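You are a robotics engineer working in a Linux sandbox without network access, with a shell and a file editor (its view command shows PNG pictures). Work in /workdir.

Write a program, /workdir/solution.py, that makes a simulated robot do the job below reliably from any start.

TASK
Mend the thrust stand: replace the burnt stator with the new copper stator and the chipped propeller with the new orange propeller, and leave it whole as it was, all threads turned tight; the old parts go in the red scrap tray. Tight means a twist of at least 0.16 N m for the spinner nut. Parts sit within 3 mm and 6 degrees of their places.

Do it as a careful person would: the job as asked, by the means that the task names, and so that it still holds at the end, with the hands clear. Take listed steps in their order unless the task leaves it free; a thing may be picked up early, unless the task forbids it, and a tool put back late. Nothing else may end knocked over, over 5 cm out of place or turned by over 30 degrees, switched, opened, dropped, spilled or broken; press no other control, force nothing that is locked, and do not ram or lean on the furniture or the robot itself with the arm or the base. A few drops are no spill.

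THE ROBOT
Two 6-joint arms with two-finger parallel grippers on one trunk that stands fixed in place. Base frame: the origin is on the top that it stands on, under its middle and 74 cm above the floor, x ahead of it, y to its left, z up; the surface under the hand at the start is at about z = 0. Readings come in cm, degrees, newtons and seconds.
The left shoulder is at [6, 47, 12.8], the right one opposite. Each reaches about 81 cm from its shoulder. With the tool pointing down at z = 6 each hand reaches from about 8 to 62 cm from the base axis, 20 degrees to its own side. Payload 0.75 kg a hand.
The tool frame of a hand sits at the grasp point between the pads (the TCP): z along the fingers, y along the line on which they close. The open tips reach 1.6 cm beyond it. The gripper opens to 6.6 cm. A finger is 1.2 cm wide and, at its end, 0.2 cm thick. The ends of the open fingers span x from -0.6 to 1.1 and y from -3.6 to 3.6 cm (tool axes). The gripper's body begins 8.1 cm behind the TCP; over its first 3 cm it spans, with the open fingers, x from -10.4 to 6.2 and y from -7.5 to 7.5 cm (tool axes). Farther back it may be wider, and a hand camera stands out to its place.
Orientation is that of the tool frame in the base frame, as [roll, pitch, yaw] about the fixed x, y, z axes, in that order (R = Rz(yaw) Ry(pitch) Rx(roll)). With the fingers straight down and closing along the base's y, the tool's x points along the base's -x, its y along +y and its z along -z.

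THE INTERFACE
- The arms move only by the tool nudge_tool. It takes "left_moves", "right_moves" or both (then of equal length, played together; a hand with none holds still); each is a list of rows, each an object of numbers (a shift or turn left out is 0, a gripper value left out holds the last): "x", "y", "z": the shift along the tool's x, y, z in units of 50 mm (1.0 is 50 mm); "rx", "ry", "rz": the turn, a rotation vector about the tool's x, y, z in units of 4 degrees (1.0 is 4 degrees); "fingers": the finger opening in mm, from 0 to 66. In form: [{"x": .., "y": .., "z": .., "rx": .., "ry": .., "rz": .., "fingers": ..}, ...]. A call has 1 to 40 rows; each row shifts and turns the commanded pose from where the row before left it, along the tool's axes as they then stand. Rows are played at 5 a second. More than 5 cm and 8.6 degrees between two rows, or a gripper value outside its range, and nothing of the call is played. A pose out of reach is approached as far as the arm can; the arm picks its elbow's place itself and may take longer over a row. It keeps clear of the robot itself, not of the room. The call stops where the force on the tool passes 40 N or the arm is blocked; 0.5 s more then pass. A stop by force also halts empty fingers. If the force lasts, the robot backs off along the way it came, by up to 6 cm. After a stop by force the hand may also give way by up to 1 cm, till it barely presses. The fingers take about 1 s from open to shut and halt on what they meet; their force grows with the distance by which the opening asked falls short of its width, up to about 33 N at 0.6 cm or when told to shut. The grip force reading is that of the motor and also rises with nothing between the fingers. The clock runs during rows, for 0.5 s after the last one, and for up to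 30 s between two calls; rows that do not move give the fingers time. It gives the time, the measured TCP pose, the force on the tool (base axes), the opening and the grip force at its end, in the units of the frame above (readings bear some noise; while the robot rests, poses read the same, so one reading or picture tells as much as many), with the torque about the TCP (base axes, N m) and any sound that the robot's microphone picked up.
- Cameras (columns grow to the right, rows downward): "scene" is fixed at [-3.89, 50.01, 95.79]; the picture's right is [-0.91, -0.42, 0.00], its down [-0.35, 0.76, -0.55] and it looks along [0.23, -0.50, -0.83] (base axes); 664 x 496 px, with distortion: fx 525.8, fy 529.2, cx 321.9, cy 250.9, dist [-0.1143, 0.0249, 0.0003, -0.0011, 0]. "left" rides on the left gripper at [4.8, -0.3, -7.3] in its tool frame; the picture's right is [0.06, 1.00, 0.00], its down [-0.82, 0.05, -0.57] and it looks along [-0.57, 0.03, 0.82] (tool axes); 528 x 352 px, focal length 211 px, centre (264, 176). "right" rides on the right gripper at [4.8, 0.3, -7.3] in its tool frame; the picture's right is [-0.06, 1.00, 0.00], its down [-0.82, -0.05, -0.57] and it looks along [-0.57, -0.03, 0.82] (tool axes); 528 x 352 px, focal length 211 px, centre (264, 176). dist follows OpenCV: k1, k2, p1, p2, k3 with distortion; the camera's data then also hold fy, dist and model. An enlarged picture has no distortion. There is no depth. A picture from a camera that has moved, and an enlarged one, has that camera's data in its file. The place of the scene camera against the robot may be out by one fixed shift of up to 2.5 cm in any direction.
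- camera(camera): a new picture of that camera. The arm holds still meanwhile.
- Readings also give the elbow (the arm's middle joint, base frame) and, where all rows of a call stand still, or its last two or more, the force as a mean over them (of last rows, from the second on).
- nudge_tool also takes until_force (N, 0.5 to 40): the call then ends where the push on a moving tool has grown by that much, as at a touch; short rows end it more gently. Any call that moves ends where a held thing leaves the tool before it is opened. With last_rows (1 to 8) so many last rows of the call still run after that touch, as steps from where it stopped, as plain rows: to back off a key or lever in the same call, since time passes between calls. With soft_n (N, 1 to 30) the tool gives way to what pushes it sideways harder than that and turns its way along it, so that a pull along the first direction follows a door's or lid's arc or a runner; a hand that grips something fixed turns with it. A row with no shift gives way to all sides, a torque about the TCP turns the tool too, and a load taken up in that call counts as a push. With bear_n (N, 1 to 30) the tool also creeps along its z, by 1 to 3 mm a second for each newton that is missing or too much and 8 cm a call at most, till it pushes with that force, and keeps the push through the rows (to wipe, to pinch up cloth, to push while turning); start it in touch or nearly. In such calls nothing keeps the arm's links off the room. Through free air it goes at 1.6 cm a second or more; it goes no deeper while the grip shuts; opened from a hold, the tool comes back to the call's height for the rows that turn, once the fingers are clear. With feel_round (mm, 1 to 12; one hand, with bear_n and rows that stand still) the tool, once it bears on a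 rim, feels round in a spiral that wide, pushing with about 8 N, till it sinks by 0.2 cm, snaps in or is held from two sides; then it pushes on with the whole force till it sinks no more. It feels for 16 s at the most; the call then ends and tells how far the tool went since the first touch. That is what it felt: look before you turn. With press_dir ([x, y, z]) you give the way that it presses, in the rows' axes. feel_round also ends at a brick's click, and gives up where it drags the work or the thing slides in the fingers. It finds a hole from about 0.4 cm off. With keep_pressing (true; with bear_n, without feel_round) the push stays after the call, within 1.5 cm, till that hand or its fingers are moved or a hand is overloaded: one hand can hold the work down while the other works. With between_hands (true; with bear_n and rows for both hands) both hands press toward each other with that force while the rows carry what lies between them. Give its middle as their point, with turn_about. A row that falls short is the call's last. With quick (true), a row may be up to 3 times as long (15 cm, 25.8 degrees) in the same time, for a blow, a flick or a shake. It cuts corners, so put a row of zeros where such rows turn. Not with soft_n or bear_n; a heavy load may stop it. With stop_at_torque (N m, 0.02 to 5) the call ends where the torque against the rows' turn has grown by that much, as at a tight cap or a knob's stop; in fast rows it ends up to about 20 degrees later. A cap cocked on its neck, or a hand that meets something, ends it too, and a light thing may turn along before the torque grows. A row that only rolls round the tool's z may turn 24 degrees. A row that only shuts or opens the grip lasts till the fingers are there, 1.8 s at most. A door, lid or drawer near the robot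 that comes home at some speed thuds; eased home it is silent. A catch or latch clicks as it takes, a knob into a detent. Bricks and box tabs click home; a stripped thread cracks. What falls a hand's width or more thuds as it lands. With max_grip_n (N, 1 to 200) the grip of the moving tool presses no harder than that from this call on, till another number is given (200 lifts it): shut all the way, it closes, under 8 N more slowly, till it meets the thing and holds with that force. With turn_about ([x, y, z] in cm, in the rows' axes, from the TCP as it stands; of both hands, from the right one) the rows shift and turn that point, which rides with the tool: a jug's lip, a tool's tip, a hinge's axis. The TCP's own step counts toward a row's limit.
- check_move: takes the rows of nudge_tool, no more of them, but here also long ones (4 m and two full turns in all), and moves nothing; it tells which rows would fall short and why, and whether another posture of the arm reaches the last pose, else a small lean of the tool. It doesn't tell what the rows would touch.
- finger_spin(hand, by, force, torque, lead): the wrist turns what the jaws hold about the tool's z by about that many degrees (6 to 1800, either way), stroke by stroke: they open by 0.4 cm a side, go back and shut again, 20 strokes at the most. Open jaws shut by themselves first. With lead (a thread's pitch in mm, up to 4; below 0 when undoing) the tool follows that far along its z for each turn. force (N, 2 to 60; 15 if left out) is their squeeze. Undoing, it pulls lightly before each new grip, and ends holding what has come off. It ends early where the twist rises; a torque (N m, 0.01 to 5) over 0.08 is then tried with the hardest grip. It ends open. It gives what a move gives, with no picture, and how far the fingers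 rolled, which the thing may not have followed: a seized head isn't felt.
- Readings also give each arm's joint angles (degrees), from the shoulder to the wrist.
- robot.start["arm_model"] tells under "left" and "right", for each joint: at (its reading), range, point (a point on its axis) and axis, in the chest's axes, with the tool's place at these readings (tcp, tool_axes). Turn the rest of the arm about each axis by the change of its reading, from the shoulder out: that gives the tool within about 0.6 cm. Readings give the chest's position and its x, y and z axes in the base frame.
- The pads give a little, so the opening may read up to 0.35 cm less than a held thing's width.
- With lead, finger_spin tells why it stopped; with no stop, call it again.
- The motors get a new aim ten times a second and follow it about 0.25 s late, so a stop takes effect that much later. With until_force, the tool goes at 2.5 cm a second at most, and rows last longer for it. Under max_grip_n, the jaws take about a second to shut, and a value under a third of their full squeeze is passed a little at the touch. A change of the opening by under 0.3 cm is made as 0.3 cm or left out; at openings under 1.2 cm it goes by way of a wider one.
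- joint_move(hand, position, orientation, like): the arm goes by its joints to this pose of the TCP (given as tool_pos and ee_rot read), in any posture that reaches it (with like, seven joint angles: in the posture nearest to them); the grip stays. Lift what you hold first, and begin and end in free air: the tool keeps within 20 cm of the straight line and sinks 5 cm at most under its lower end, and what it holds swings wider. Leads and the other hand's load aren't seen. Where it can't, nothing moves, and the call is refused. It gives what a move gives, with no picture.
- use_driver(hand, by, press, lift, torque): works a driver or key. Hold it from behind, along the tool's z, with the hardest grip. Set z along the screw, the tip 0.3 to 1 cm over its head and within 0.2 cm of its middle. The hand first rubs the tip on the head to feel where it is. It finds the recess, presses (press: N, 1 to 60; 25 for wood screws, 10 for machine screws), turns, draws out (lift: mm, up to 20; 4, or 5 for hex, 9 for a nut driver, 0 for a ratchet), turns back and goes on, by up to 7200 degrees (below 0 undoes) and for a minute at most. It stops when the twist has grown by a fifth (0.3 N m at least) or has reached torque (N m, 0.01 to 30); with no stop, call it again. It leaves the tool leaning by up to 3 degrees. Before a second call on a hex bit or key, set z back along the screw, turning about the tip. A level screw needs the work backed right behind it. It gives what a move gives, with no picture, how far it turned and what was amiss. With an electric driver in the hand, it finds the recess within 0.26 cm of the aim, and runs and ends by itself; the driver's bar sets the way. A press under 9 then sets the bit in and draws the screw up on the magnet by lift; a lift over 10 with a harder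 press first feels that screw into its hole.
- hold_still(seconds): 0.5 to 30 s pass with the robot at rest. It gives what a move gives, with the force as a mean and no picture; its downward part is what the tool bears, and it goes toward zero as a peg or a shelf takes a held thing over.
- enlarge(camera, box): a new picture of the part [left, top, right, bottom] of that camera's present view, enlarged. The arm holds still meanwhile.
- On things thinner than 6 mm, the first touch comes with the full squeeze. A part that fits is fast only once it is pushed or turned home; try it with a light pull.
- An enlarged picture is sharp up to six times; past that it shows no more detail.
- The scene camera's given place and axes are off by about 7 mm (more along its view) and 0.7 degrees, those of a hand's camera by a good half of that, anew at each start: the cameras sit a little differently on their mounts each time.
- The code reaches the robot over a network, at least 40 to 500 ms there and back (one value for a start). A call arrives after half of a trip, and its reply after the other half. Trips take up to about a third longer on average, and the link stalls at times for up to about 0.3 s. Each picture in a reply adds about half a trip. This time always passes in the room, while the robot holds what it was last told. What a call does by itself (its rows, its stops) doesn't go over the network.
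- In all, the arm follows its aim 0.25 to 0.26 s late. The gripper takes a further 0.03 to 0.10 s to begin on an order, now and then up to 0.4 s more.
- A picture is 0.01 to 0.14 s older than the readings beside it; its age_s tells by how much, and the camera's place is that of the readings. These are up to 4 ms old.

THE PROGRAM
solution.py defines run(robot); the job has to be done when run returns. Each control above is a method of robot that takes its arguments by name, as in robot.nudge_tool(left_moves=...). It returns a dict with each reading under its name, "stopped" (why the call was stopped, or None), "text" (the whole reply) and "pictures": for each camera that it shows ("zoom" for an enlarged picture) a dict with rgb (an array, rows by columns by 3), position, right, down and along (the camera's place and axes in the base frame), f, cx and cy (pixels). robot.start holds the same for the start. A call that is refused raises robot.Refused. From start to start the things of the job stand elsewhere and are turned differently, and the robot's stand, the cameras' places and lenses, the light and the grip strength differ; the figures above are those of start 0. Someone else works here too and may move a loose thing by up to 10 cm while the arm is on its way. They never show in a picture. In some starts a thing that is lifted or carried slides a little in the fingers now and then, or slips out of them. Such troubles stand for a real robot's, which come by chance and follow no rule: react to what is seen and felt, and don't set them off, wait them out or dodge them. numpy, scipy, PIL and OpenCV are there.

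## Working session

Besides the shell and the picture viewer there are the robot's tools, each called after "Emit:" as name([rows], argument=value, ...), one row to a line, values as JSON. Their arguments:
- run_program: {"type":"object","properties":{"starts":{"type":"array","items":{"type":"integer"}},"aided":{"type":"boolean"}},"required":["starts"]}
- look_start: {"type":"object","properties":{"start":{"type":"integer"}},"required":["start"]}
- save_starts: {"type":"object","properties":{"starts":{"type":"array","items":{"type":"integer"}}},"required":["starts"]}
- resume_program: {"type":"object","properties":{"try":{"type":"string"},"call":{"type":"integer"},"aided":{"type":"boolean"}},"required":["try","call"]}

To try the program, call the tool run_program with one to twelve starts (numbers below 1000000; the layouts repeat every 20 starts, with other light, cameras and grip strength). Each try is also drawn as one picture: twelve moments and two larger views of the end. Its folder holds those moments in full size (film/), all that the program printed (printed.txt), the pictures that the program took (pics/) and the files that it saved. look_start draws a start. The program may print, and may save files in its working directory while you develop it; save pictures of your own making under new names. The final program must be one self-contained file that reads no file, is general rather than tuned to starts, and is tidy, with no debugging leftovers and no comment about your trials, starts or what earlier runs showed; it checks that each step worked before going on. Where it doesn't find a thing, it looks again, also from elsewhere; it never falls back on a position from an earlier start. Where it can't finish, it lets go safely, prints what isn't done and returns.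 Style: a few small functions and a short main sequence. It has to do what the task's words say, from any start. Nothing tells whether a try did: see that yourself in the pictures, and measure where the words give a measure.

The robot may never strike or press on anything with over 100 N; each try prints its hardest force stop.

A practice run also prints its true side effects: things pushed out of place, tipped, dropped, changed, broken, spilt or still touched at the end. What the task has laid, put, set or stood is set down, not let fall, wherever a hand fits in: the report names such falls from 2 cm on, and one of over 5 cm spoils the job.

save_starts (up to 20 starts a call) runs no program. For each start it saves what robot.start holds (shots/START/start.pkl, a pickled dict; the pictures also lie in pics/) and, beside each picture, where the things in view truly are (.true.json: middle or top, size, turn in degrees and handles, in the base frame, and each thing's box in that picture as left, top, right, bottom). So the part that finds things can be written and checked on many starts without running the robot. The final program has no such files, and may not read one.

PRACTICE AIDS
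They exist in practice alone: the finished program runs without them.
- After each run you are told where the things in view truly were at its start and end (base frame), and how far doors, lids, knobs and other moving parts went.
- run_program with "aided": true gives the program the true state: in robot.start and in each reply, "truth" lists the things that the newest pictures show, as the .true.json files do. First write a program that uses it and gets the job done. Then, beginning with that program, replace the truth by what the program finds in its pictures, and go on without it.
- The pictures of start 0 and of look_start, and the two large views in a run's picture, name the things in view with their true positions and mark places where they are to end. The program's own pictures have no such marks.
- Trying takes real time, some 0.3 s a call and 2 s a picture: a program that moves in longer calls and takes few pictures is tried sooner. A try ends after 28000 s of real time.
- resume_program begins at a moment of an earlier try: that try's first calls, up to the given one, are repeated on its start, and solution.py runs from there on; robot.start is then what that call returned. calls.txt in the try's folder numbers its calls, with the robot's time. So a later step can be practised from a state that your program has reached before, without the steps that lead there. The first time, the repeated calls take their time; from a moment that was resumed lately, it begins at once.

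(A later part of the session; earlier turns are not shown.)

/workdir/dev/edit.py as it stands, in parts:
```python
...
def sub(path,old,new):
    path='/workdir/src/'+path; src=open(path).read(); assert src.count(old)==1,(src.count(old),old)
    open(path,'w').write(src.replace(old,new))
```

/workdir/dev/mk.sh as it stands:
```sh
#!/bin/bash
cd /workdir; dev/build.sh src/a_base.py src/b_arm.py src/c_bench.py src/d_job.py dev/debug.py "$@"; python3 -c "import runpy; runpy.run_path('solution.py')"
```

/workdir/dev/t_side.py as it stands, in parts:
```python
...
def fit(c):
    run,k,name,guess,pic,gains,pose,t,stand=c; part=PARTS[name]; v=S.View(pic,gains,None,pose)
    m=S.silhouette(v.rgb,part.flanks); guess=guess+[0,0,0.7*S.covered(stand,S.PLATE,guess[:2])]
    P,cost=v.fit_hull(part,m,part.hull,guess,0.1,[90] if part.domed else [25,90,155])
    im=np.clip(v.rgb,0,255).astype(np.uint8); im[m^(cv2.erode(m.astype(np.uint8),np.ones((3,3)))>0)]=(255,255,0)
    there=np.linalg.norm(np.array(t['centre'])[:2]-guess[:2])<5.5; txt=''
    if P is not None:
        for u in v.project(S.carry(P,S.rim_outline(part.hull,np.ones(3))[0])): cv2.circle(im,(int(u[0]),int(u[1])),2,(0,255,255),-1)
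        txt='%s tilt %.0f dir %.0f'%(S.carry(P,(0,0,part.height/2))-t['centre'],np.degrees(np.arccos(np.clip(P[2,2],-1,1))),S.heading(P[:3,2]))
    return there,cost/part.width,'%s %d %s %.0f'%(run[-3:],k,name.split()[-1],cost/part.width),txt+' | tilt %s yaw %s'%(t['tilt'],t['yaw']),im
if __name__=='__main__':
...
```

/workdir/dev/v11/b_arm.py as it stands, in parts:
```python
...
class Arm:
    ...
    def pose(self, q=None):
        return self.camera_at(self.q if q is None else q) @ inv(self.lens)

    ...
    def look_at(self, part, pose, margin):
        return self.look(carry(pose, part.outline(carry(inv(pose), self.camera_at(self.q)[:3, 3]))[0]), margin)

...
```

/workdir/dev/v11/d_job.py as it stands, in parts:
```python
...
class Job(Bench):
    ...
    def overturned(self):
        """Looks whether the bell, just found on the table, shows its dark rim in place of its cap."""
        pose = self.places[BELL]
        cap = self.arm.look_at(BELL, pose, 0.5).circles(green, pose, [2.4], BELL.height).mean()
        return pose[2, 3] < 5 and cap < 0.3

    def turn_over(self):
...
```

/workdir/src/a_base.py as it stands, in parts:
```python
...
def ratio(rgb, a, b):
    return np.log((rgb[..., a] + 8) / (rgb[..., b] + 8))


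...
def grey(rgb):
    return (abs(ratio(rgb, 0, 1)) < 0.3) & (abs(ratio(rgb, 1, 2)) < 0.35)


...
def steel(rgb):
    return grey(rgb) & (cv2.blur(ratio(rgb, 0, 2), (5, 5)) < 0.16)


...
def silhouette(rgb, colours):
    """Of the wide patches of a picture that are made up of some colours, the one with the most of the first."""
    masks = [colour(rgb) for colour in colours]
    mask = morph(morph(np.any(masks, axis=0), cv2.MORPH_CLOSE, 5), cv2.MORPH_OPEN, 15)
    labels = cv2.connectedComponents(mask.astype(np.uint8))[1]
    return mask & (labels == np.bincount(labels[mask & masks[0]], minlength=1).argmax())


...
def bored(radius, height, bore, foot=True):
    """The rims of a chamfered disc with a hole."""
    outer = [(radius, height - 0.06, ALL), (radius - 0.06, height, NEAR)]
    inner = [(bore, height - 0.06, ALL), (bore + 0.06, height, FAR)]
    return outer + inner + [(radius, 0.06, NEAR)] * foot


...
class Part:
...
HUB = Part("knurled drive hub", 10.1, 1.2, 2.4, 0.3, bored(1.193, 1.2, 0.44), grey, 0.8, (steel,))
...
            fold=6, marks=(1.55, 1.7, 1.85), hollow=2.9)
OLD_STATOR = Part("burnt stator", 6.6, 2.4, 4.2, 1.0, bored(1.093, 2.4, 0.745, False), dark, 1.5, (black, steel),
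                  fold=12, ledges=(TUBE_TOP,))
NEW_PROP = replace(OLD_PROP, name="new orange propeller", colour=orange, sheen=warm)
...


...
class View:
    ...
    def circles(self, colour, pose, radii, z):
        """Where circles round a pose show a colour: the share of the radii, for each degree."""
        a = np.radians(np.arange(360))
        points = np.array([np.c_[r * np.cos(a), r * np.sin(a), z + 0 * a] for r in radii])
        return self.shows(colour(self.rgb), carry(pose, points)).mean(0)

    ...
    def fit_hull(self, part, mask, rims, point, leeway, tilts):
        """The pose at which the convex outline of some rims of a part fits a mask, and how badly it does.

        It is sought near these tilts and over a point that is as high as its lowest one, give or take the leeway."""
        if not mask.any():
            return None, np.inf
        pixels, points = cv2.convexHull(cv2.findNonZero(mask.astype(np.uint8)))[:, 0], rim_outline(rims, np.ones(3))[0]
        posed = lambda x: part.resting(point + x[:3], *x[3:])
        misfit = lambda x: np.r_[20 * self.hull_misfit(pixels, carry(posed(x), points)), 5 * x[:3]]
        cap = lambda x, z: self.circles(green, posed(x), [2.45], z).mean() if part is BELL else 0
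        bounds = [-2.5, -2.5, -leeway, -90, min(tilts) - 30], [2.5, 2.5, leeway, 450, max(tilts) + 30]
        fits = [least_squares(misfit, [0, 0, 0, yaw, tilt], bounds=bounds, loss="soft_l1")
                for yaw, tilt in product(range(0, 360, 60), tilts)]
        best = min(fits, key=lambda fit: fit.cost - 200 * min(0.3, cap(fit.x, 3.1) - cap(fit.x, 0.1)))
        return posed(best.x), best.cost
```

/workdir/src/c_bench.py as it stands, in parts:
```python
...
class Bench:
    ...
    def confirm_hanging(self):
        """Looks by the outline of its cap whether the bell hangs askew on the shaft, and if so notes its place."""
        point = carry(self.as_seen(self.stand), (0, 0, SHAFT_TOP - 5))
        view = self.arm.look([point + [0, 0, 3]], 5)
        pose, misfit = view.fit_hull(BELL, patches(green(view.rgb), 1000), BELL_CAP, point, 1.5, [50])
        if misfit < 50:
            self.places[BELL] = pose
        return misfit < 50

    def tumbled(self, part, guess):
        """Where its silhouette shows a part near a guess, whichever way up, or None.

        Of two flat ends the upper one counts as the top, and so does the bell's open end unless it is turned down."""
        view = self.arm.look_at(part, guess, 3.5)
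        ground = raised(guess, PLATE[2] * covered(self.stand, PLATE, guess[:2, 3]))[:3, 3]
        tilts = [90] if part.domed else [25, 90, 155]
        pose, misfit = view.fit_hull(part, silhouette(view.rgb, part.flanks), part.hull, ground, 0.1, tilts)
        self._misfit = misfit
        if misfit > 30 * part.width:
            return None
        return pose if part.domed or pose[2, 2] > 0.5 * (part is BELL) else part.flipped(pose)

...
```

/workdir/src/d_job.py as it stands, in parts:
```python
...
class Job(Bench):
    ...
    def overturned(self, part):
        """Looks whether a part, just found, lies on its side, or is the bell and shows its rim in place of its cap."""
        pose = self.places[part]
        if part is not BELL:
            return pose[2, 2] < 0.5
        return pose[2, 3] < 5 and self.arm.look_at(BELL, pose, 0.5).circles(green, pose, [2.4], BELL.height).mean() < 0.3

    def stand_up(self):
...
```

View /tmp/m.png

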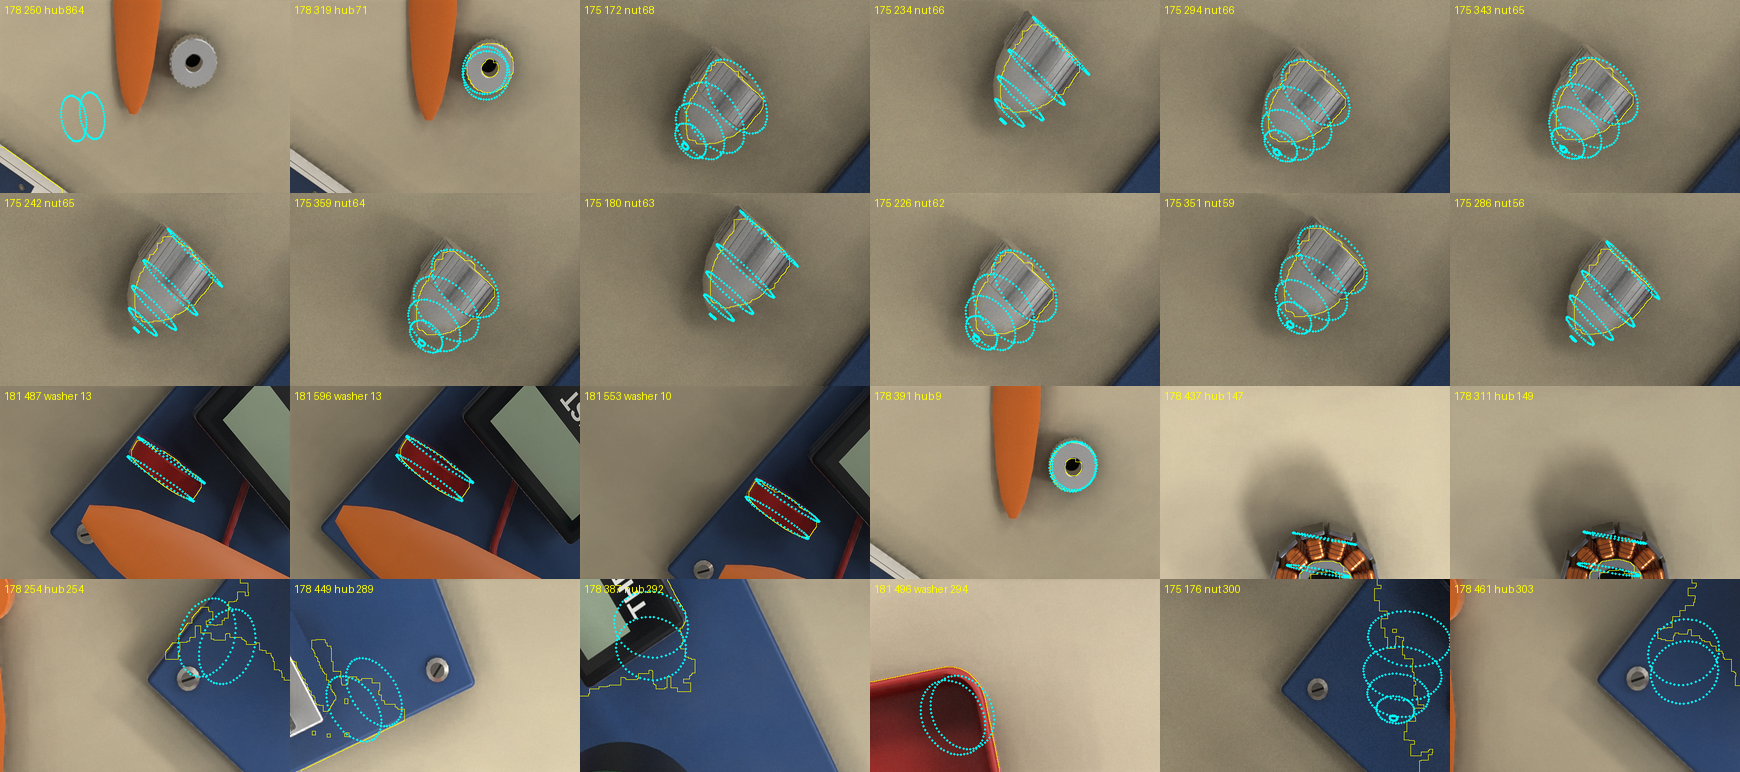

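```bash
cd /workdir && python3 - <<'E'
import sys; sys.path.insert(0,'dev')
from edit import *
sub('a_base.py','''    return grey(rgb) & (cv2.blur(ratio(rgb, 0, 2), (5, 5)) < 0.16)''','''    return grey(rgb) & (abs(cv2.blur(ratio(rgb, 0, 2), (5, 5))) < 0.18)''')
sub('a_base.py','''    """Of the wide patches of a picture that are made up of some colours, the one with the most of the first."""
    masks = [colour(rgb) for colour in colours]
''','''    """Of the wide patches that are made up of some colours, the one with the most of the first near the middle."""
    masks = [colour(rgb) for colour in colours]
    middle = (abs(np.indices(rgb.shape[:2]).T / rgb.shape[:2] - 0.5) < 0.25).all(-1).T
''')
sub('a_base.py','labels[mask & masks[0]]','labels[mask & masks[0] & middle]')
sub('a_base.py','''It is sought near these tilts and over a point that is as high as its lowest one, give or take the leeway."""''','''It is sought between two tilts and over a point that is as high as its lowest one, give or take the leeway."""''')
sub('a_base.py','[-2.5, -2.5, -leeway, -90, min(tilts) - 30], [2.5, 2.5, leeway, 450, max(tilts) + 30]','[-3, -3, -leeway, -90, tilts[0]], [3, 3, leeway, 450, tilts[1]]')
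sub('a_base.py','product(range(0, 360, 60), tilts)]','product(range(0, 360, 60), np.linspace(*tilts, 7)[1::2])]')
sub('a_base.py','''BELL = Part("motor bell", 6.8, 3.3, 5.2, 1.6, bored(2.585, 3.3, 0.44, False), green, 1.0, (green, black),''','''BELL = Part("motor bell", 6.8, 3.3, 5.2, 1.6, bored(2.585, 3.3, 0.44, False), green, 1.0, (green, black),''')
sub('a_base.py','''NEW_STATOR = replace(OLD_STATOR, name="new copper stator", colour=copper, flanks=(copper, black, steel), marks=(1.4, 1.55, 1.7))''','''NEW_STATOR = replace(OLD_STATOR, name="new copper stator", colour=copper, flanks=(copper, black, steel),
                     marks=(1.4, 1.55, 1.7))''')
sub('c_bench.py','point, 1.5, [50])','point, 1.5, (20, 80))')
sub('c_bench.py','tilts = [90] if part.domed else [25, 90, 155]','tilts = (87, 93) if part.domed else (-5, 185)')
sub('c_bench.py','if misfit > 30 * part.width:','if misfit > (150 if part is BELL else 230):')
sub('d_job.py','''        return pose[2, 3] < 5 and self.arm.look_at(BELL, pose, 0.5).circles(green, pose, [2.4], BELL.height).mean() < 0.3
''','''        cap = self.arm.look_at(BELL, pose, 0.5).circles(green, pose, [2.4], BELL.height).mean()
        return pose[2, 3] < 5 and cap < 0.3
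''')
E
sed -i 's/\[90\] if part.domed else \[25,90,155\]/(87,93) if part.domed else (-5,185)/; s/cost\/part.width/cost/g' dev/t_side.py; python3 dev/t_side.py 027_start175 027_start181 027_start178; dev/mk.sh dev/lay.py; awk 'length > 120 {print FILENAME": "FNR}' src/*.py
```

```text
TRUE  175 234 nut 151 [-1.19  1.19  0.  ] tilt 90 dir -2 | tilt 90 yaw 86.0
TRUE  175 172 nut 151 [-1.16  1.26  0.  ] tilt 90 dir -3 | tilt 90 yaw 86.0
TRUE  175 294 nut 145 [-1.23  1.13  0.  ] tilt 90 dir -7 | tilt 90 yaw 86.0
TRUE  175 343 nut 144 [-1.14  1.23  0.  ] tilt 90 dir -3 | tilt 90 yaw 86.0
TRUE  175 242 nut 143 [-1.16  1.21  0.  ] tilt 90 dir -4 | tilt 90 yaw 86.0
TRUE  175 359 nut 141 [-1.17  1.25  0.  ] tilt 90 dir -3 | tilt 90 yaw 86.0
TRUE  175 226 nut 136 [-1.14  1.21  0.  ] tilt 90 dir -2 | tilt 90 yaw 86.0
TRUE  175 286 nut 132 [-1.18  1.21  0.  ] tilt 90 dir -2 | tilt 90 yaw 86.0
TRUE  175 180 nut 118 [-1.2   1.11  0.  ] tilt 90 dir -0 | tilt 90 yaw 86.0
TRUE  175 351 nut 110 [-1.18  1.08  0.  ] tilt 90 dir -0 | tilt 90 yaw 86.0
TRUE  181 487 washer 37 [ 0.03 -0.16 -0.28] tilt 86 dir 13 | tilt 90 yaw -79.0
TRUE  181 596 washer 36 [ 0.03 -0.14 -0.28] tilt 87 dir 13 | tilt 90 yaw -79.0
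TRUE  181 553 washer 29 [ 0.1   0.   -0.98] tilt 87 dir 13 | tilt 90 yaw -79.0
TRUE  178 391 hub 22 [-0.81  1.22  0.3 ] tilt 165 dir 26 | tilt 0 yaw -9.0
TRUE  178 457 hub 22 [-0.83  1.24  0.3 ] tilt 165 dir 78 | tilt 0 yaw -9.0
TRUE  178 319 hub 22 [-0.81  1.26  0.27] tilt 167 dir 83 | tilt 0 yaw -9.0
TRUE  178 250 hub 20 [-0.85  1.22  0.32] tilt 166 dir 79 | tilt 0 yaw -9.0
false: 63 [184, 213, 424, 526, 541, 547, 551, 551, 556, 560, 560, 562, 563, 564, 565, 565, 569, 587, 671, 779]
```

Emit:
run_program(starts=[220,221,222,223,224,225,226,227,229,232,233,237], aided=true)

```text
start 220: the program ran to its end; ended at 2197 s after 1229 calls; force stops 1, the hardest at 40 N; side effects: none; picture: runs/051_start220/film.png
truly, at the start (base frame, cm): new copper stator middle [15.0, -18.6, 1.2], turned 33.0 degrees; motor bell middle [30.0, -8.0, 8.5], turned -90.0 degrees; knurled drive hub middle [30.0, -8.0, 10.7], turned -90.0 degrees; new orange propeller middle [32.9, -29.7, 0.6], turned -126.0 degrees; red prop washer middle [30.0, -8.0, 12.8], turned -90.0 degrees; spinner nut middle [30.0, -8.0, 14.9], turned -90.0 degrees; burnt stator middle [30.0, -8.0, 7.8], turned -90.0 degrees; chipped propeller middle [30.0, -8.0, 11.9], turned -90.0 degrees; red scrap tray top [38.4, 26.3, 0.4], turned -89.0 degrees; red scrap tray middle [38.4, 26.3, 1.5], turned -89.0 degrees; thrust stand leaflet middle [60.5, -1.8, 13.3], turned -87.0 degrees
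truly, at the end (base frame, cm): 
Trying again: emulated
Trying again: the fingers have missed the spinner nut
Trying again: the fingers have missed the spinner nut
Trying again: the fingers have missed the spinner nut
CASE spinner nut ok in 267 calls from 271
CASE red prop washer FAILED the red prop washer has been moved
Trying again: the fingers have missed the chipped propeller
Trying again: the fingers have missed the chipped propeller
Trying again: the fingers have missed the chipped propeller
Trying again: the fingers have missed the chipped propeller
   [call 667 nudge_tool stopped: stopped in row 3 (left hand): the force on the tool passed its limit at 40 N (the readings are from after the stop); the commanded pose is now the measured one]
Trying again: emulated
CASE knurled drive hub ok in 72 calls from 716
Trying again: emulated
   [call 915 nudge_tool stopped: stopped in row 5 (right hand): the held thing left the tool; the commanded pose is now the measured one]
Trying again: the burnt stator has slipped from the fingers
   [call 1027 nudge_tool stopped: stopped in row 5 (right hand): the held thing left the tool; the commanded pose is now the measured one]
Trying again: the burnt stator has slipped from the fingers
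CASE burnt stator FAILED the burnt stator cannot be brought to its place
Trying again: emulated
CASE new copper stator ok in 81 calls from 1147
Stopped: end of test
Not done: mount the new copper stator; mount the motor bell; mount the knurled drive hub; mount the new orange propeller; mount the red prop washer; mount the spinner nut

start 221: the program ran to its end; ended at 1614 s after 946 calls; force stops 0; side effects: none; picture: runs/051_start221/film.png
truly, at the start (base frame, cm): new copper stator middle [41.4, -34.5, 1.2], turned -23.0 degrees; motor bell middle [35.0, -3.0, 8.5], turned -90.0 degrees; knurled drive hub middle [35.0, -3.0, 10.7], turned -90.0 degrees; new orange propeller middle [16.7, -20.3, 0.6], turned -155.0 degrees; red prop washer middle [35.0, -3.0, 12.8], turned -90.0 degrees; spinner nut middle [35.0, -3.0, 14.9], turned -90.0 degrees; burnt stator middle [35.0, -3.0, 7.8], turned -90.0 degrees; chipped propeller middle [35.0, -3.0, 11.9], turned -90.0 degrees; red scrap tray top [30.3, 27.8, 0.4], turned -89.0 degrees; red scrap tray middle [30.3, 27.8, 1.5], turned -89.0 degrees
truly, at the end (base frame, cm): new copper stator middle [35.0, -3.0, 7.8], turned 90.0 degrees; motor bell middle [43.6, -21.2, 1.7], turned -91.0 degrees; knurled drive hub middle [17.1, -10.9, 0.6], turned -36.0 degrees; new orange propeller middle [16.7, -20.3, 0.6], turned -155.0 degrees; red prop washer middle [35.0, -21.9, 0.4], turned -98.0 degrees; spinner nut middle [21.2, -2.8, 1.7], turned -21.0 degrees; burnt stator middle [26.6, -25.0, 1.2], turned -82.0 degrees; chipped propeller middle [32.9, 27.6, 1.0], turned -90.0 degrees; red scrap tray top [30.3, 27.8, 0.4], turned -89.0 degrees; red scrap tray middle [30.3, 27.8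, 1.5], turned -89.0 degrees
Trying again: emulated
Trying again: the fingers have missed the spinner nut
CASE spinner nut ok in 109 calls from 183
Trying again: emulated
CASE red prop washer ok in 74 calls from 337
Trying again: emulated
CASE knurled drive hub ok in 73 calls from 477
Trying again: emulated
CASE burnt stator FAILED the burnt stator cannot be brought to its place
Trying again: emulated
   [call 893 nudge_tool stopped: stopped in row 5 (right hand): the held thing left the tool; the commanded pose is now the measured one]
Trying again: the new copper stator has slipped from the fingers
CASE new copper stator ok in 80 calls from 865
Stopped: end of test
Not done: mount the new copper stator; mount the motor bell; mount the knurled drive hub; mount the new orange propeller; mount the red prop washer; mount the spinner nut

start 222: the program ran to its end; ended at 1538 s after 927 calls; force stops 0; side effects: none; picture: runs/051_start222/film.png
truly, at the start (base frame, cm): new copper stator middle [24.6, -16.5, 1.2], turned -163.0 degrees; motor bell middle [25.0, 2.0, 8.5], turned -90.0 degrees; knurled drive hub middle [25.0, 2.0, 10.7], turned -90.0 degrees; new orange propeller middle [27.2, -30.2, 0.6], turned 174.0 degrees; red prop washer middle [25.0, 2.0, 12.8], turned -90.0 degrees; spinner nut middle [25.0, 2.0, 14.9], turned -90.0 degrees; burnt stator middle [25.0, 2.0, 7.8], turned -90.0 degrees; chipped propeller middle [25.0, 2.0, 11.9], turned -90.0 degrees; red scrap tray top [30.5, 29.5, 0.4], turned -91.0 degrees; red scrap tray middle [30.5, 29.5, 1.5], turned -91.0 degrees; thrust stand leaflet middle [54.7, -8.5, 13.3], turned -88.0 degrees
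truly, at the end (base frame, cm): 
CASE spinner nut FAILED the spinner nut has been moved
Trying again: emulated
CASE red prop washer FAILED the red prop washer is not to be found
Trying again: emulated
CASE knurled drive hub ok in 78 calls from 573
Trying again: emulated
CASE burnt stator ok in 72 calls from 733
Trying again: emulated
CASE new copper stator ok in 100 calls from 826
Stopped: end of test
Not done: mount the new copper stator; mount the motor bell; mount the knurled drive hub; mount the new orange propeller; mount the red prop washer; mount the spinner nut

start 223: the program ran to its end; ended at 1612 s after 800 calls; force stops 0; side effects: none; picture: runs/051_start223/film.png
truly, at the start (base frame, cm): new copper stator middle [25.1, -29.8, 1.2], turned 38.0 degrees; motor bell middle [30.0, 2.0, 8.5], turned -90.0 degrees; knurled drive hub middle [30.0, 2.0, 10.7], turned -90.0 degrees; new orange propeller middle [31.2, -11.7, 0.6], turned -170.0 degrees; red prop washer middle [30.0, 2.0, 12.8], turned -90.0 degrees; spinner nut middle [30.0, 2.0, 14.9], turned -90.0 degrees; burnt stator middle [30.0, 2.0, 7.8], turned -90.0 degrees; chipped propeller middle [30.0, 2.0, 11.9], turned -90.0 degrees; red scrap tray top [45.2, 29.6, 0.4], turned -110.0 degrees; red scrap tray middle [45.2, 29.6, 1.5], turned -110.0 degrees; thrust stand leaflet middle [58.0, -13.1, 13.3], turned -84.0 degrees
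truly, at the end (base frame, cm): 
Trying again: emulated
Trying again: the fingers have missed the spinner nut
CASE spinner nut ok in 97 calls from 185
Trying again: emulated
CASE red prop washer ok in 75 calls from 324
Trying again: emulated
CASE knurled drive hub ok in 71 calls from 466
Trying again: emulated
CASE burnt stator ok in 74 calls from 603
Trying again: emulated
CASE new copper stator ok in 100 calls from 699
Stopped: end of test
Not done: mount the new copper stator; mount the motor bell; mount the knurled drive hub; mount the new orange propeller; mount the red prop washer; mount the spinner nut

start 224: the program ran to its end; ended at 2601 s after 1381 calls; force stops 4, the hardest at 44 N; side effects: none; picture: runs/051_start224/film.png
truly, at the start (base frame, cm): new copper stator middle [22.1, -26.0, 1.2], turned 6.0 degrees; motor bell middle [10.0, -8.0, 8.5], turned -90.0 degrees; knurled drive hub middle [10.0, -8.0, 10.7], turned -90.0 degrees; new orange propeller middle [-7.6, -16.7, 0.6], turned 159.0 degrees; red prop washer middle [10.0, -8.0, 12.8], turned -90.0 degrees; spinner nut middle [10.0, -8.0, 14.9], turned -90.0 degrees; chipped propeller middle [10.0, -8.0, 11.9], turned -90.0 degrees; thrust stand leaflet middle [40.9, -7.1, 13.3], turned -91.0 degrees; red scrap tray middle [17.4, 22.1, 1.5], turned -79.0 degrees
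truly, at the end (base frame, cm): new copper stator middle [10.0, -8.0, 7.8], turned 29.0 degrees; motor bell middle [39.6, -42.6, 1.7], turned -88.0 degrees; knurled drive hub middle [31.1, -41.8, 0.6], turned -66.0 degrees; new orange propeller middle [-7.6, -16.7, 0.6], turned 159.0 degrees; red prop washer middle [-8.0, -25.4, 0.4], turned 15.0 degrees; spinner nut middle [-7.8, -40.1, 1.7], turned 19.0 degrees; burnt stator middle [20.2, 21.9, 1.6], turned 144.0 degrees; chipped propeller middle [14.5, 21.2, 1.0], turned -77.0 degrees; red scrap tray middle [17.4, 22.1, 1.5], turned -79.0 degrees; thrust stand leaflet middle [45.1, -6.8, 13.3], turned -84.0 degrees
Trying again: emulated
   [call 367 nudge_tool stopped: stopped in row 8 (right hand): the held thing left the tool; the commanded pose is now the measured one]
Trying again: the spinner nut has slipped from the fingers
Trying again: the right hand is stopped on its way
Trying again: the right hand is stopped on its way
Trying again: the right hand is stopped on its way
Trying again: the right hand is stopped on its way
Trying again: the right hand is stopped on its way
Trying again: the right hand is stopped on its way
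Trying again: the right hand is stopped on its way
CASE spinner nut FAILED the spinner nut cannot be brought to its place
   [call 445 nudge_tool stopped: stopped in row 6 (right hand): the held thing left the tool; the commanded pose is now the measured one]
Trying again: the red prop washer has slipped from the fingers
Trying again: emulated
CASE red prop washer ok in 136 calls from 598
Trying again: emulated
CASE knurled drive hub ok in 74 calls from 817
Trying again: emulated
   [call 1010 nudge_tool stopped: stopped in row 15 (right hand): the force on the tool passed its limit at 42 N (the readings are from after the stop); the commanded pose is now the measured one]
Trying again: the right hand does not get down to its goal
   [call 1068 nudge_tool stopped: stopped in row 6 (left hand): the force on the tool passed its limit at 40 N (the readings are from after the stop); the commanded pose is now the measured one]
Trying again: the left hand does not get down to its goal
   [call 1118 nudge_tool stopped: stopped in row 12 (right hand): the force on the tool passed its limit at 44 N (the readings are from after the stop); the commanded pose is now the measured one]
Trying again: the right hand does not get down to its goal
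   [call 1181 nudge_tool stopped: stopped in row 7 (left hand): the force on the tool passed its limit at 40 N (the readings are from after the stop); the commanded pose is now the measured one]
Trying again: the left hand does not get down to its goal
CASE burnt stator ok in 300 calls from 974
Trying again: emulated
CASE new copper stator ok in 80 calls from 1297
Stopped: end of test
Not done: mount the new copper stator; mount the motor bell; mount the knurled drive hub; mount the new orange propeller; mount the red prop washer; mount the spinner nut

start 225: the program ran to its end; ended at 2135 s after 1306 calls; force stops 0; side effects: none; picture: runs/051_start225/film.png
truly, at the start (base frame, cm): new copper stator middle [16.3, -36.5, 1.2], turned -48.0 degrees; motor bell middle [30.0, -8.0, 8.5], turned -90.0 degrees; knurled drive hub middle [30.0, -8.0, 10.7], turned -90.0 degrees; new orange propeller middle [29.2, -25.9, 0.6], turned 162.0 degrees; red prop washer middle [30.0, -8.0, 12.8], turned -90.0 degrees; spinner nut middle [30.0, -8.0, 14.9], turned -90.0 degrees; burnt stator middle [30.0, -8.0, 7.8], turned -90.0 degrees; chipped propeller middle [30.0, -8.0, 11.9], turned -90.0 degrees; red scrap tray top [36.0, 22.4, 0.4], turned -90.0 degrees; thrust stand leaflet middle [58.0, -9.7, 13.3], turned -96.0 degrees; red scrap tray middle [36.0, 22.4, 1.5], turned -90.0 degrees
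truly, at the end (base frame, cm): new copper stator middle [30.0, -8.0, 7.8], turned 120.0 degrees; motor bell middle [3.0, -19.2, 1.7], turned -89.0 degrees; knurled drive hub middle [29.1, -34.8, 0.6], turned -113.0 degrees; new orange propeller middle [29.2, -25.9, 0.6], turned 162.0 degrees; red prop washer middle [11.3, -20.8, 0.4], turned 97.0 degrees; spinner nut middle [14.3, -12.4, 1.2], turned -42.0 degrees; burnt stator middle [37.0, -38.1, 1.2], turned -76.0 degrees; chipped propeller middle [32.9, 22.4, 1.0], turned -88.0 degrees; red scrap tray top [36.0, 22.4, 0.4], turned -90.0 degrees; red scrap tray middle [36.0, 22.4, 1.5], turned -90.0 degrees; thrust stand leaflet middle [58.0, -9.7, 13.3], turned -96.0 degrees
Trying again: emulated
Trying again: the fingers have missed the spinner nut
Trying again: the fingers have missed the spinner nut
Trying again: the fingers have missed the spinner nut
Trying again: the fingers have missed the spinner nut
Trying again: the fingers have missed the spinner nut
CASE spinner nut FAILED the spinner nut is not to be found
Trying again: emulated
CASE red prop washer ok in 40 calls from 682
Trying again: emulated
CASE knurled drive hub ok in 79 calls from 789
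Trying again: emulated
CASE burnt stator FAILED the burnt stator cannot be brought to its place
Trying again: emulated
Trying again: the new copper stator has been moved
CASE new copper stator ok in 111 calls from 1194
Stopped: end of test
Not done: mount the new copper stator; mount the motor bell; mount the knurled drive hub; mount the new orange propeller; mount the red prop washer; mount the spinner nut

start 226: the program ran to its end; ended at 2583 s after 1198 calls; force stops 0; side effects: none; picture: runs/051_start226/film.png
truly, at the start (base frame, cm): new copper stator middle [48.3, -30.6, 1.2], turned 60.0 degrees; motor bell middle [30.0, 2.0, 8.5], turned -90.0 degrees; knurled drive hub middle [30.0, 2.0, 10.7], turned -90.0 degrees; new orange propeller middle [41.8, -8.7, 0.6], turned 69.0 degrees; red prop washer middle [30.0, 2.0, 12.8], turned -90.0 degrees; spinner nut middle [30.0, 2.0, 14.9], turned -90.0 degrees; burnt stator middle [30.0, 2.0, 7.8], turned -90.0 degrees; chipped propeller middle [30.0, 2.0, 11.9], turned -90.0 degrees; red scrap tray top [31.5, 33.8, 0.4], turned -110.0 degrees; red scrap tray middle [31.5, 33.8, 1.5], turned -110.0 degrees; thrust stand leaflet middle [62.6, -2.8, 13.3], turned -91.0 degrees
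truly, at the end (base frame, cm): 
Trying again: emulated
CASE spinner nut FAILED the spinner nut is not to be found
Trying again: emulated
CASE red prop washer ok in 80 calls from 693
Trying again: emulated
CASE knurled drive hub ok in 70 calls from 846
Trying again: emulated
CASE burnt stator ok in 84 calls from 987
Trying again: emulated
CASE new copper stator ok in 104 calls from 1093
Stopped: end of test
Not done: mount the new copper stator; mount the motor bell; mount the knurled drive hub; mount the new orange propeller; mount the red prop washer; mount the spinner nut

start 227: the program ran to its end; ended at 2110 s after 1011 calls; force stops 0; side effects: none; picture: runs/051_start227/film.png
truly, at the start (base frame, cm): new copper stator middle [14.3, -24.5, 1.2], turned 68.0 degrees; motor bell middle [35.0, -8.0, 8.5], turned -90.0 degrees; knurled drive hub middle [35.0, -8.0, 10.7], turned -90.0 degrees; new orange propeller middle [44.9, -20.8, 0.6], turned 80.0 degrees; red prop washer middle [35.0, -8.0, 12.8], turned -90.0 degrees; spinner nut middle [35.0, -8.0, 14.9], turned -90.0 degrees; burnt stator middle [35.0, -8.0, 7.8], turned -90.0 degrees; chipped propeller middle [35.0, -8.0, 11.9], turned -90.0 degrees; red scrap tray top [35.3, 26.2, 0.4], turned -89.0 degrees; red scrap tray middle [35.3, 26.2, 1.5], turned -89.0 degrees
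truly, at the end (base frame, cm): 
Trying again: emulated
CASE spinner nut ok in 70 calls from 174
Trying again: emulated
CASE red prop washer ok in 70 calls from 290
Trying again: emulated
CASE knurled drive hub ok in 71 calls from 433
Trying again: emulated
Trying again: the burnt stator has been moved
Trying again: the burnt stator has been moved
Trying again: the burnt stator has been moved
Trying again: the burnt stator has been moved
Trying again: the burnt stator has been moved
Trying again: the burnt stator has been moved
Trying again: the burnt stator has been moved
Trying again: the fingers have missed the burnt stator
CASE burnt stator FAILED the burnt stator cannot be brought to its place
Trying again: emulated
CASE new copper stator ok in 89 calls from 921
Stopped: end of test
Not done: mount the new copper stator; mount the motor bell; mount the knurled drive hub; mount the new orange propeller; mount the red prop washer; mount the spinner nut

start 229: the program ran to its end; ended at 1854 s after 1073 calls; force stops 0; side effects: none; picture: runs/051_start229/film.png
truly, at the start (base frame, cm): new copper stator middle [29.5, -27.5, 1.2], turned -164.0 degrees; motor bell middle [30.0, -8.0, 8.5], turned -90.0 degrees; knurled drive hub middle [30.0, -8.0, 10.7], turned -90.0 degrees; new orange propeller middle [40.7, -47.4, 0.6], turned -25.0 degrees; red prop washer middle [30.0, -8.0, 12.8], turned -90.0 degrees; spinner nut middle [30.0, -8.0, 14.9], turned -90.0 degrees; burnt stator middle [30.0, -8.0, 7.8], turned -90.0 degrees; chipped propeller middle [30.0, -8.0, 11.9], turned -90.0 degrees; red scrap tray top [33.7, 27.4, 0.4], turned -85.0 degrees; thrust stand leaflet middle [51.4, -16.7, 13.3], turned -102.0 degrees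; red scrap tray middle [33.7, 27.4, 1.5], turned -85.0 degrees
truly, at the end (base frame, cm): new copper stator middle [30.0, -8.0, 7.8], turned -120.0 degrees; motor bell middle [17.2, -4.0, 1.7], turned -89.0 degrees; knurled drive hub middle [10.5, -13.9, 0.6], turned -90.0 degrees; new orange propeller middle [40.7, -47.4, 0.6], turned -25.0 degrees; red prop washer middle [16.6, -20.9, 0.4], turned 112.0 degrees; spinner nut middle [15.2, -11.4, 1.3], turned 168.0 degrees; burnt stator middle [31.0, -52.4, 1.2], turned 165.0 degrees; chipped propeller middle [30.6, 27.0, 1.0], turned -88.0 degrees; red scrap tray top [33.7, 27.4, 0.4], turned -85.0 degrees; red scrap tray middle [33.7, 27.4, 1.5], turned -85.0 degrees; thrust stand leaflet middle [51.4, -16.7, 13.3], turned -102.0 degrees
Trying again: emulated
Trying again: the fingers have missed the spinner nut
Trying again: the fingers have missed the spinner nut
Trying again: the fingers have missed the spinner nut
Trying again: the fingers have missed the spinner nut
Trying again: the fingers have missed the spinner nut
Trying again: the fingers have missed the spinner nut
Trying again: the fingers have missed the spinner nut
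Trying again: the fingers have missed the spinner nut
   [call 426 nudge_tool stopped: stopped in row 4 (right hand): the held thing left the tool; the commanded pose is now the measured one]
Trying again: the spinner nut has slipped from the fingers
CASE spinner nut FAILED the spinner nut cannot be brought to its place
Trying again: emulated
CASE red prop washer ok in 70 calls from 481
CASE knurled drive hub FAILED the knurled drive hub has been moved
Trying again: emulated
   [call 825 nudge_tool stopped: stopped in row 5 (right hand): the held thing left the tool; the commanded pose is now the measured one]
Trying again: the burnt stator has slipped from the fingers
CASE burnt stator FAILED the burnt stator cannot be brought to its place
Trying again: emulated
   [call 986 nudge_tool stopped: stopped in row 6 (right hand): the held thing left the tool; the commanded pose is now the measured one]
Trying again: the new copper stator has slipped from the fingers
CASE new copper stator ok in 112 calls from 958
Stopped: end of test
Not done: mount the new copper stator; mount the motor bell; mount the knurled drive hub; mount the new orange propeller; mount the red prop washer; mount the spinner nut

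start 232: the program ran to its end; ended at 1929 s after 1068 calls; force stops 0; side effects: none; picture: runs/051_start232/film.png
truly, at the start (base frame, cm): new copper stator middle [49.0, -5.1, 1.2], turned 56.0 degrees; motor bell middle [35.0, 2.0, 8.5], turned -90.0 degrees; knurled drive hub middle [35.0, 2.0, 10.7], turned -90.0 degrees; new orange propeller middle [23.6, -17.2, 0.6], turned -65.0 degrees; red prop washer middle [35.0, 2.0, 12.8], turned -90.0 degrees; spinner nut middle [35.0, 2.0, 14.9], turned -90.0 degrees; burnt stator middle [35.0, 2.0, 7.8], turned -90.0 degrees; chipped propeller middle [35.0, 2.0, 11.9], turned -90.0 degrees; red scrap tray top [38.8, 32.3, 0.4], turned -71.0 degrees; red scrap tray middle [38.8, 32.3, 1.5], turned -71.0 degrees; thrust stand leaflet middle [67.9, 6.1, 13.3], turned -82.0 degrees
truly, at the end (base frame, cm): 
Trying again: emulated
Trying again: the fingers have missed the spinner nut
Trying again: the fingers have missed the spinner nut
Trying again: the fingers have missed the spinner nut
Trying again: the fingers have missed the spinner nut
Trying again: the fingers have missed the spinner nut
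Trying again: the fingers have missed the spinner nut
Trying again: the fingers have missed the spinner nut
CASE spinner nut FAILED the spinner nut cannot be brought to its place
Trying again: emulated
Trying again: the red prop washer has been moved
CASE red prop washer ok in 96 calls from 553
Trying again: emulated
CASE knurled drive hub ok in 76 calls from 713
Trying again: emulated
CASE burnt stator ok in 76 calls from 862
Trying again: emulated
CASE new copper stator ok in 104 calls from 963
Stopped: end of test
Not done: mount the new copper stator; mount the motor bell; mount the knurled drive hub; mount the new orange propeller; mount the red prop washer; mount the spinner nut

start 233: the program ran to its end; ended at 1526 s after 741 calls; force stops 0; side effects: none; picture: runs/051_start233/film.png
truly, at the start (base frame, cm): new copper stator middle [37.6, -31.9, 1.2], turned -149.0 degrees; motor bell middle [35.0, 2.0, 8.5], turned -90.0 degrees; knurled drive hub middle [35.0, 2.0, 10.7], turned -90.0 degrees; new orange propeller middle [10.2, -11.6, 0.6], turned -24.0 degrees; red prop washer middle [35.0, 2.0, 12.8], turned -90.0 degrees; spinner nut middle [35.0, 2.0, 14.9], turned -90.0 degrees; chipped propeller middle [35.0, 2.0, 11.9], turned -90.0 degrees; red scrap tray top [33.3, 33.0, 0.4], turned -79.0 degrees; red scrap tray middle [33.3, 33.0, 1.5], turned -79.0 degrees
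truly, at the end (base frame, cm): new copper stator middle [25.9, -27.9, 1.2], turned 38.0 degrees; motor bell middle [13.4, 13.5, 1.7], turned -91.0 degrees; new orange propeller middle [10.2, -11.6, 0.6], turned -24.0 degrees; red prop washer middle [21.5, 10.9, 0.4], turned 128.0 degrees; spinner nut middle [21.6, 2.2, 1.7], turned -144.0 degrees; burnt stator middle [35.5, 33.2, 1.6], turned 15.0 degrees; chipped propeller middle [30.0, 32.2, 1.0], turned -79.0 degrees; red scrap tray top [33.3, 33.0, 0.4], turned -79.0 degrees; red scrap tray middle [33.3, 33.0, 1.5], turned -79.0 degrees
Trying again: emulated
CASE spinner nut ok in 94 calls from 205
Trying again: emulated
CASE red prop washer ok in 71 calls from 345
Trying again: emulated
CASE knurled drive hub ok in 73 calls from 482
Trying again: emulated
CASE burnt stator ok in 83 calls from 638
   [call 739 nudge_tool stopped: stopped in row 7 (right hand): the held thing left the tool; the commanded pose is now the measured one]
CASE new copper stator FAILED the new copper stator has slipped from the fingers
Stopped: end of test
Not done: mount the new copper stator; mount the motor bell; mount the knurled drive hub; mount the new orange propeller; mount the red prop washer; mount the spinner nut

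start 237: the program ran to its end; ended at 1152 s after 611 calls; force stops 0; side effects: none; picture: runs/051_start237/film.png
truly, at the start (base frame, cm): new copper stator middle [51.2, -25.8, 1.2], turned 79.0 degrees; motor bell middle [35.0, -3.0, 8.5], turned -90.0 degrees; knurled drive hub middle [35.0, -3.0, 10.7], turned -90.0 degrees; new orange propeller middle [31.5, -18.2, 0.6], turned 157.0 degrees; red prop washer middle [35.0, -3.0, 12.8], turned -90.0 degrees; spinner nut middle [35.0, -3.0, 14.9], turned -90.0 degrees; chipped propeller middle [35.0, -3.0, 11.9], turned -90.0 degrees; red scrap tray top [34.9, 30.6, 0.4], turned -120.0 degrees; red scrap tray middle [34.9, 30.6, 1.5], turned -120.0 degrees; thrust stand leaflet middle [63.2, 2.9, 13.3], turned -94.0 degrees
truly, at the end (base frame, cm): new copper stator middle [34.9, -3.0, 7.8], turned 120.0 degrees; motor bell middle [34.1, -28.2, 1.7], turned -91.0 degrees; knurled drive hub middle [13.0, -15.4, 0.6], turned -37.0 degrees; new orange propeller middle [31.5, -18.2, 0.6], turned 157.0 degrees; red prop washer middle [25.8, -23.4, 0.4], turned -74.0 degrees; spinner nut middle [20.9, -3.0, 1.7], turned 55.0 degrees; burnt stator middle [17.3, -23.3, 1.2], turned -89.0 degrees; chipped propeller middle [37.0, 28.6, 1.0], turned -120.0 degrees; red scrap tray top [34.9, 30.6, 0.4], turned -120.0 degrees; red scrap tray middle [34.9, 30.6, 1.5], turned -120.0 degrees
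Trying again: emulated
CASE spinner nut ok in 71 calls from 183
CASE red prop washer FAILED the fingers have missed the red prop washer
Trying again: emulated
CASE knurled drive hub ok in 72 calls from 357
   [call 499 nudge_tool stopped: stopped in row 5 (right hand): the held thing left the tool; the commanded pose is now the measured one]
CASE burnt stator FAILED the burnt stator has slipped from the fingers
Trying again: emulated
CASE new copper stator ok in 91 calls from 519
Stopped: end of test
Not done: mount the new copper stator; mount the motor bell; mount the knurled drive hub; mount the new orange propeller; mount the red prop washer; mount the spinner nut
```

```bash
cd /workdir && ls && wc -l src/*.py dev/final_v11.py && ls runs | tail -30
```

```text
__pycache__
dev
out.txt
pics
runs
shots
solution.py
src
start0
   431 src/a_base.py
   316 src/b_arm.py
   390 src/c_bench.py
   343 src/d_job.py
  1434 dev/final_v11.py
  2914 total
049_start5106
049_start5109
049_start5113
049_start5114
049_start5134
049_start5142
050_start312
050_start313
050_start314
050_start315
050_start316
050_start317
050_start318
050_start319
050_start320
050_start321
050_start322
050_start323
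051_start220
051_start221
051_start222
051_start223
051_start224
051_start225
051_start226
051_start227
051_start229
051_start232
051_start233
051_start237
```

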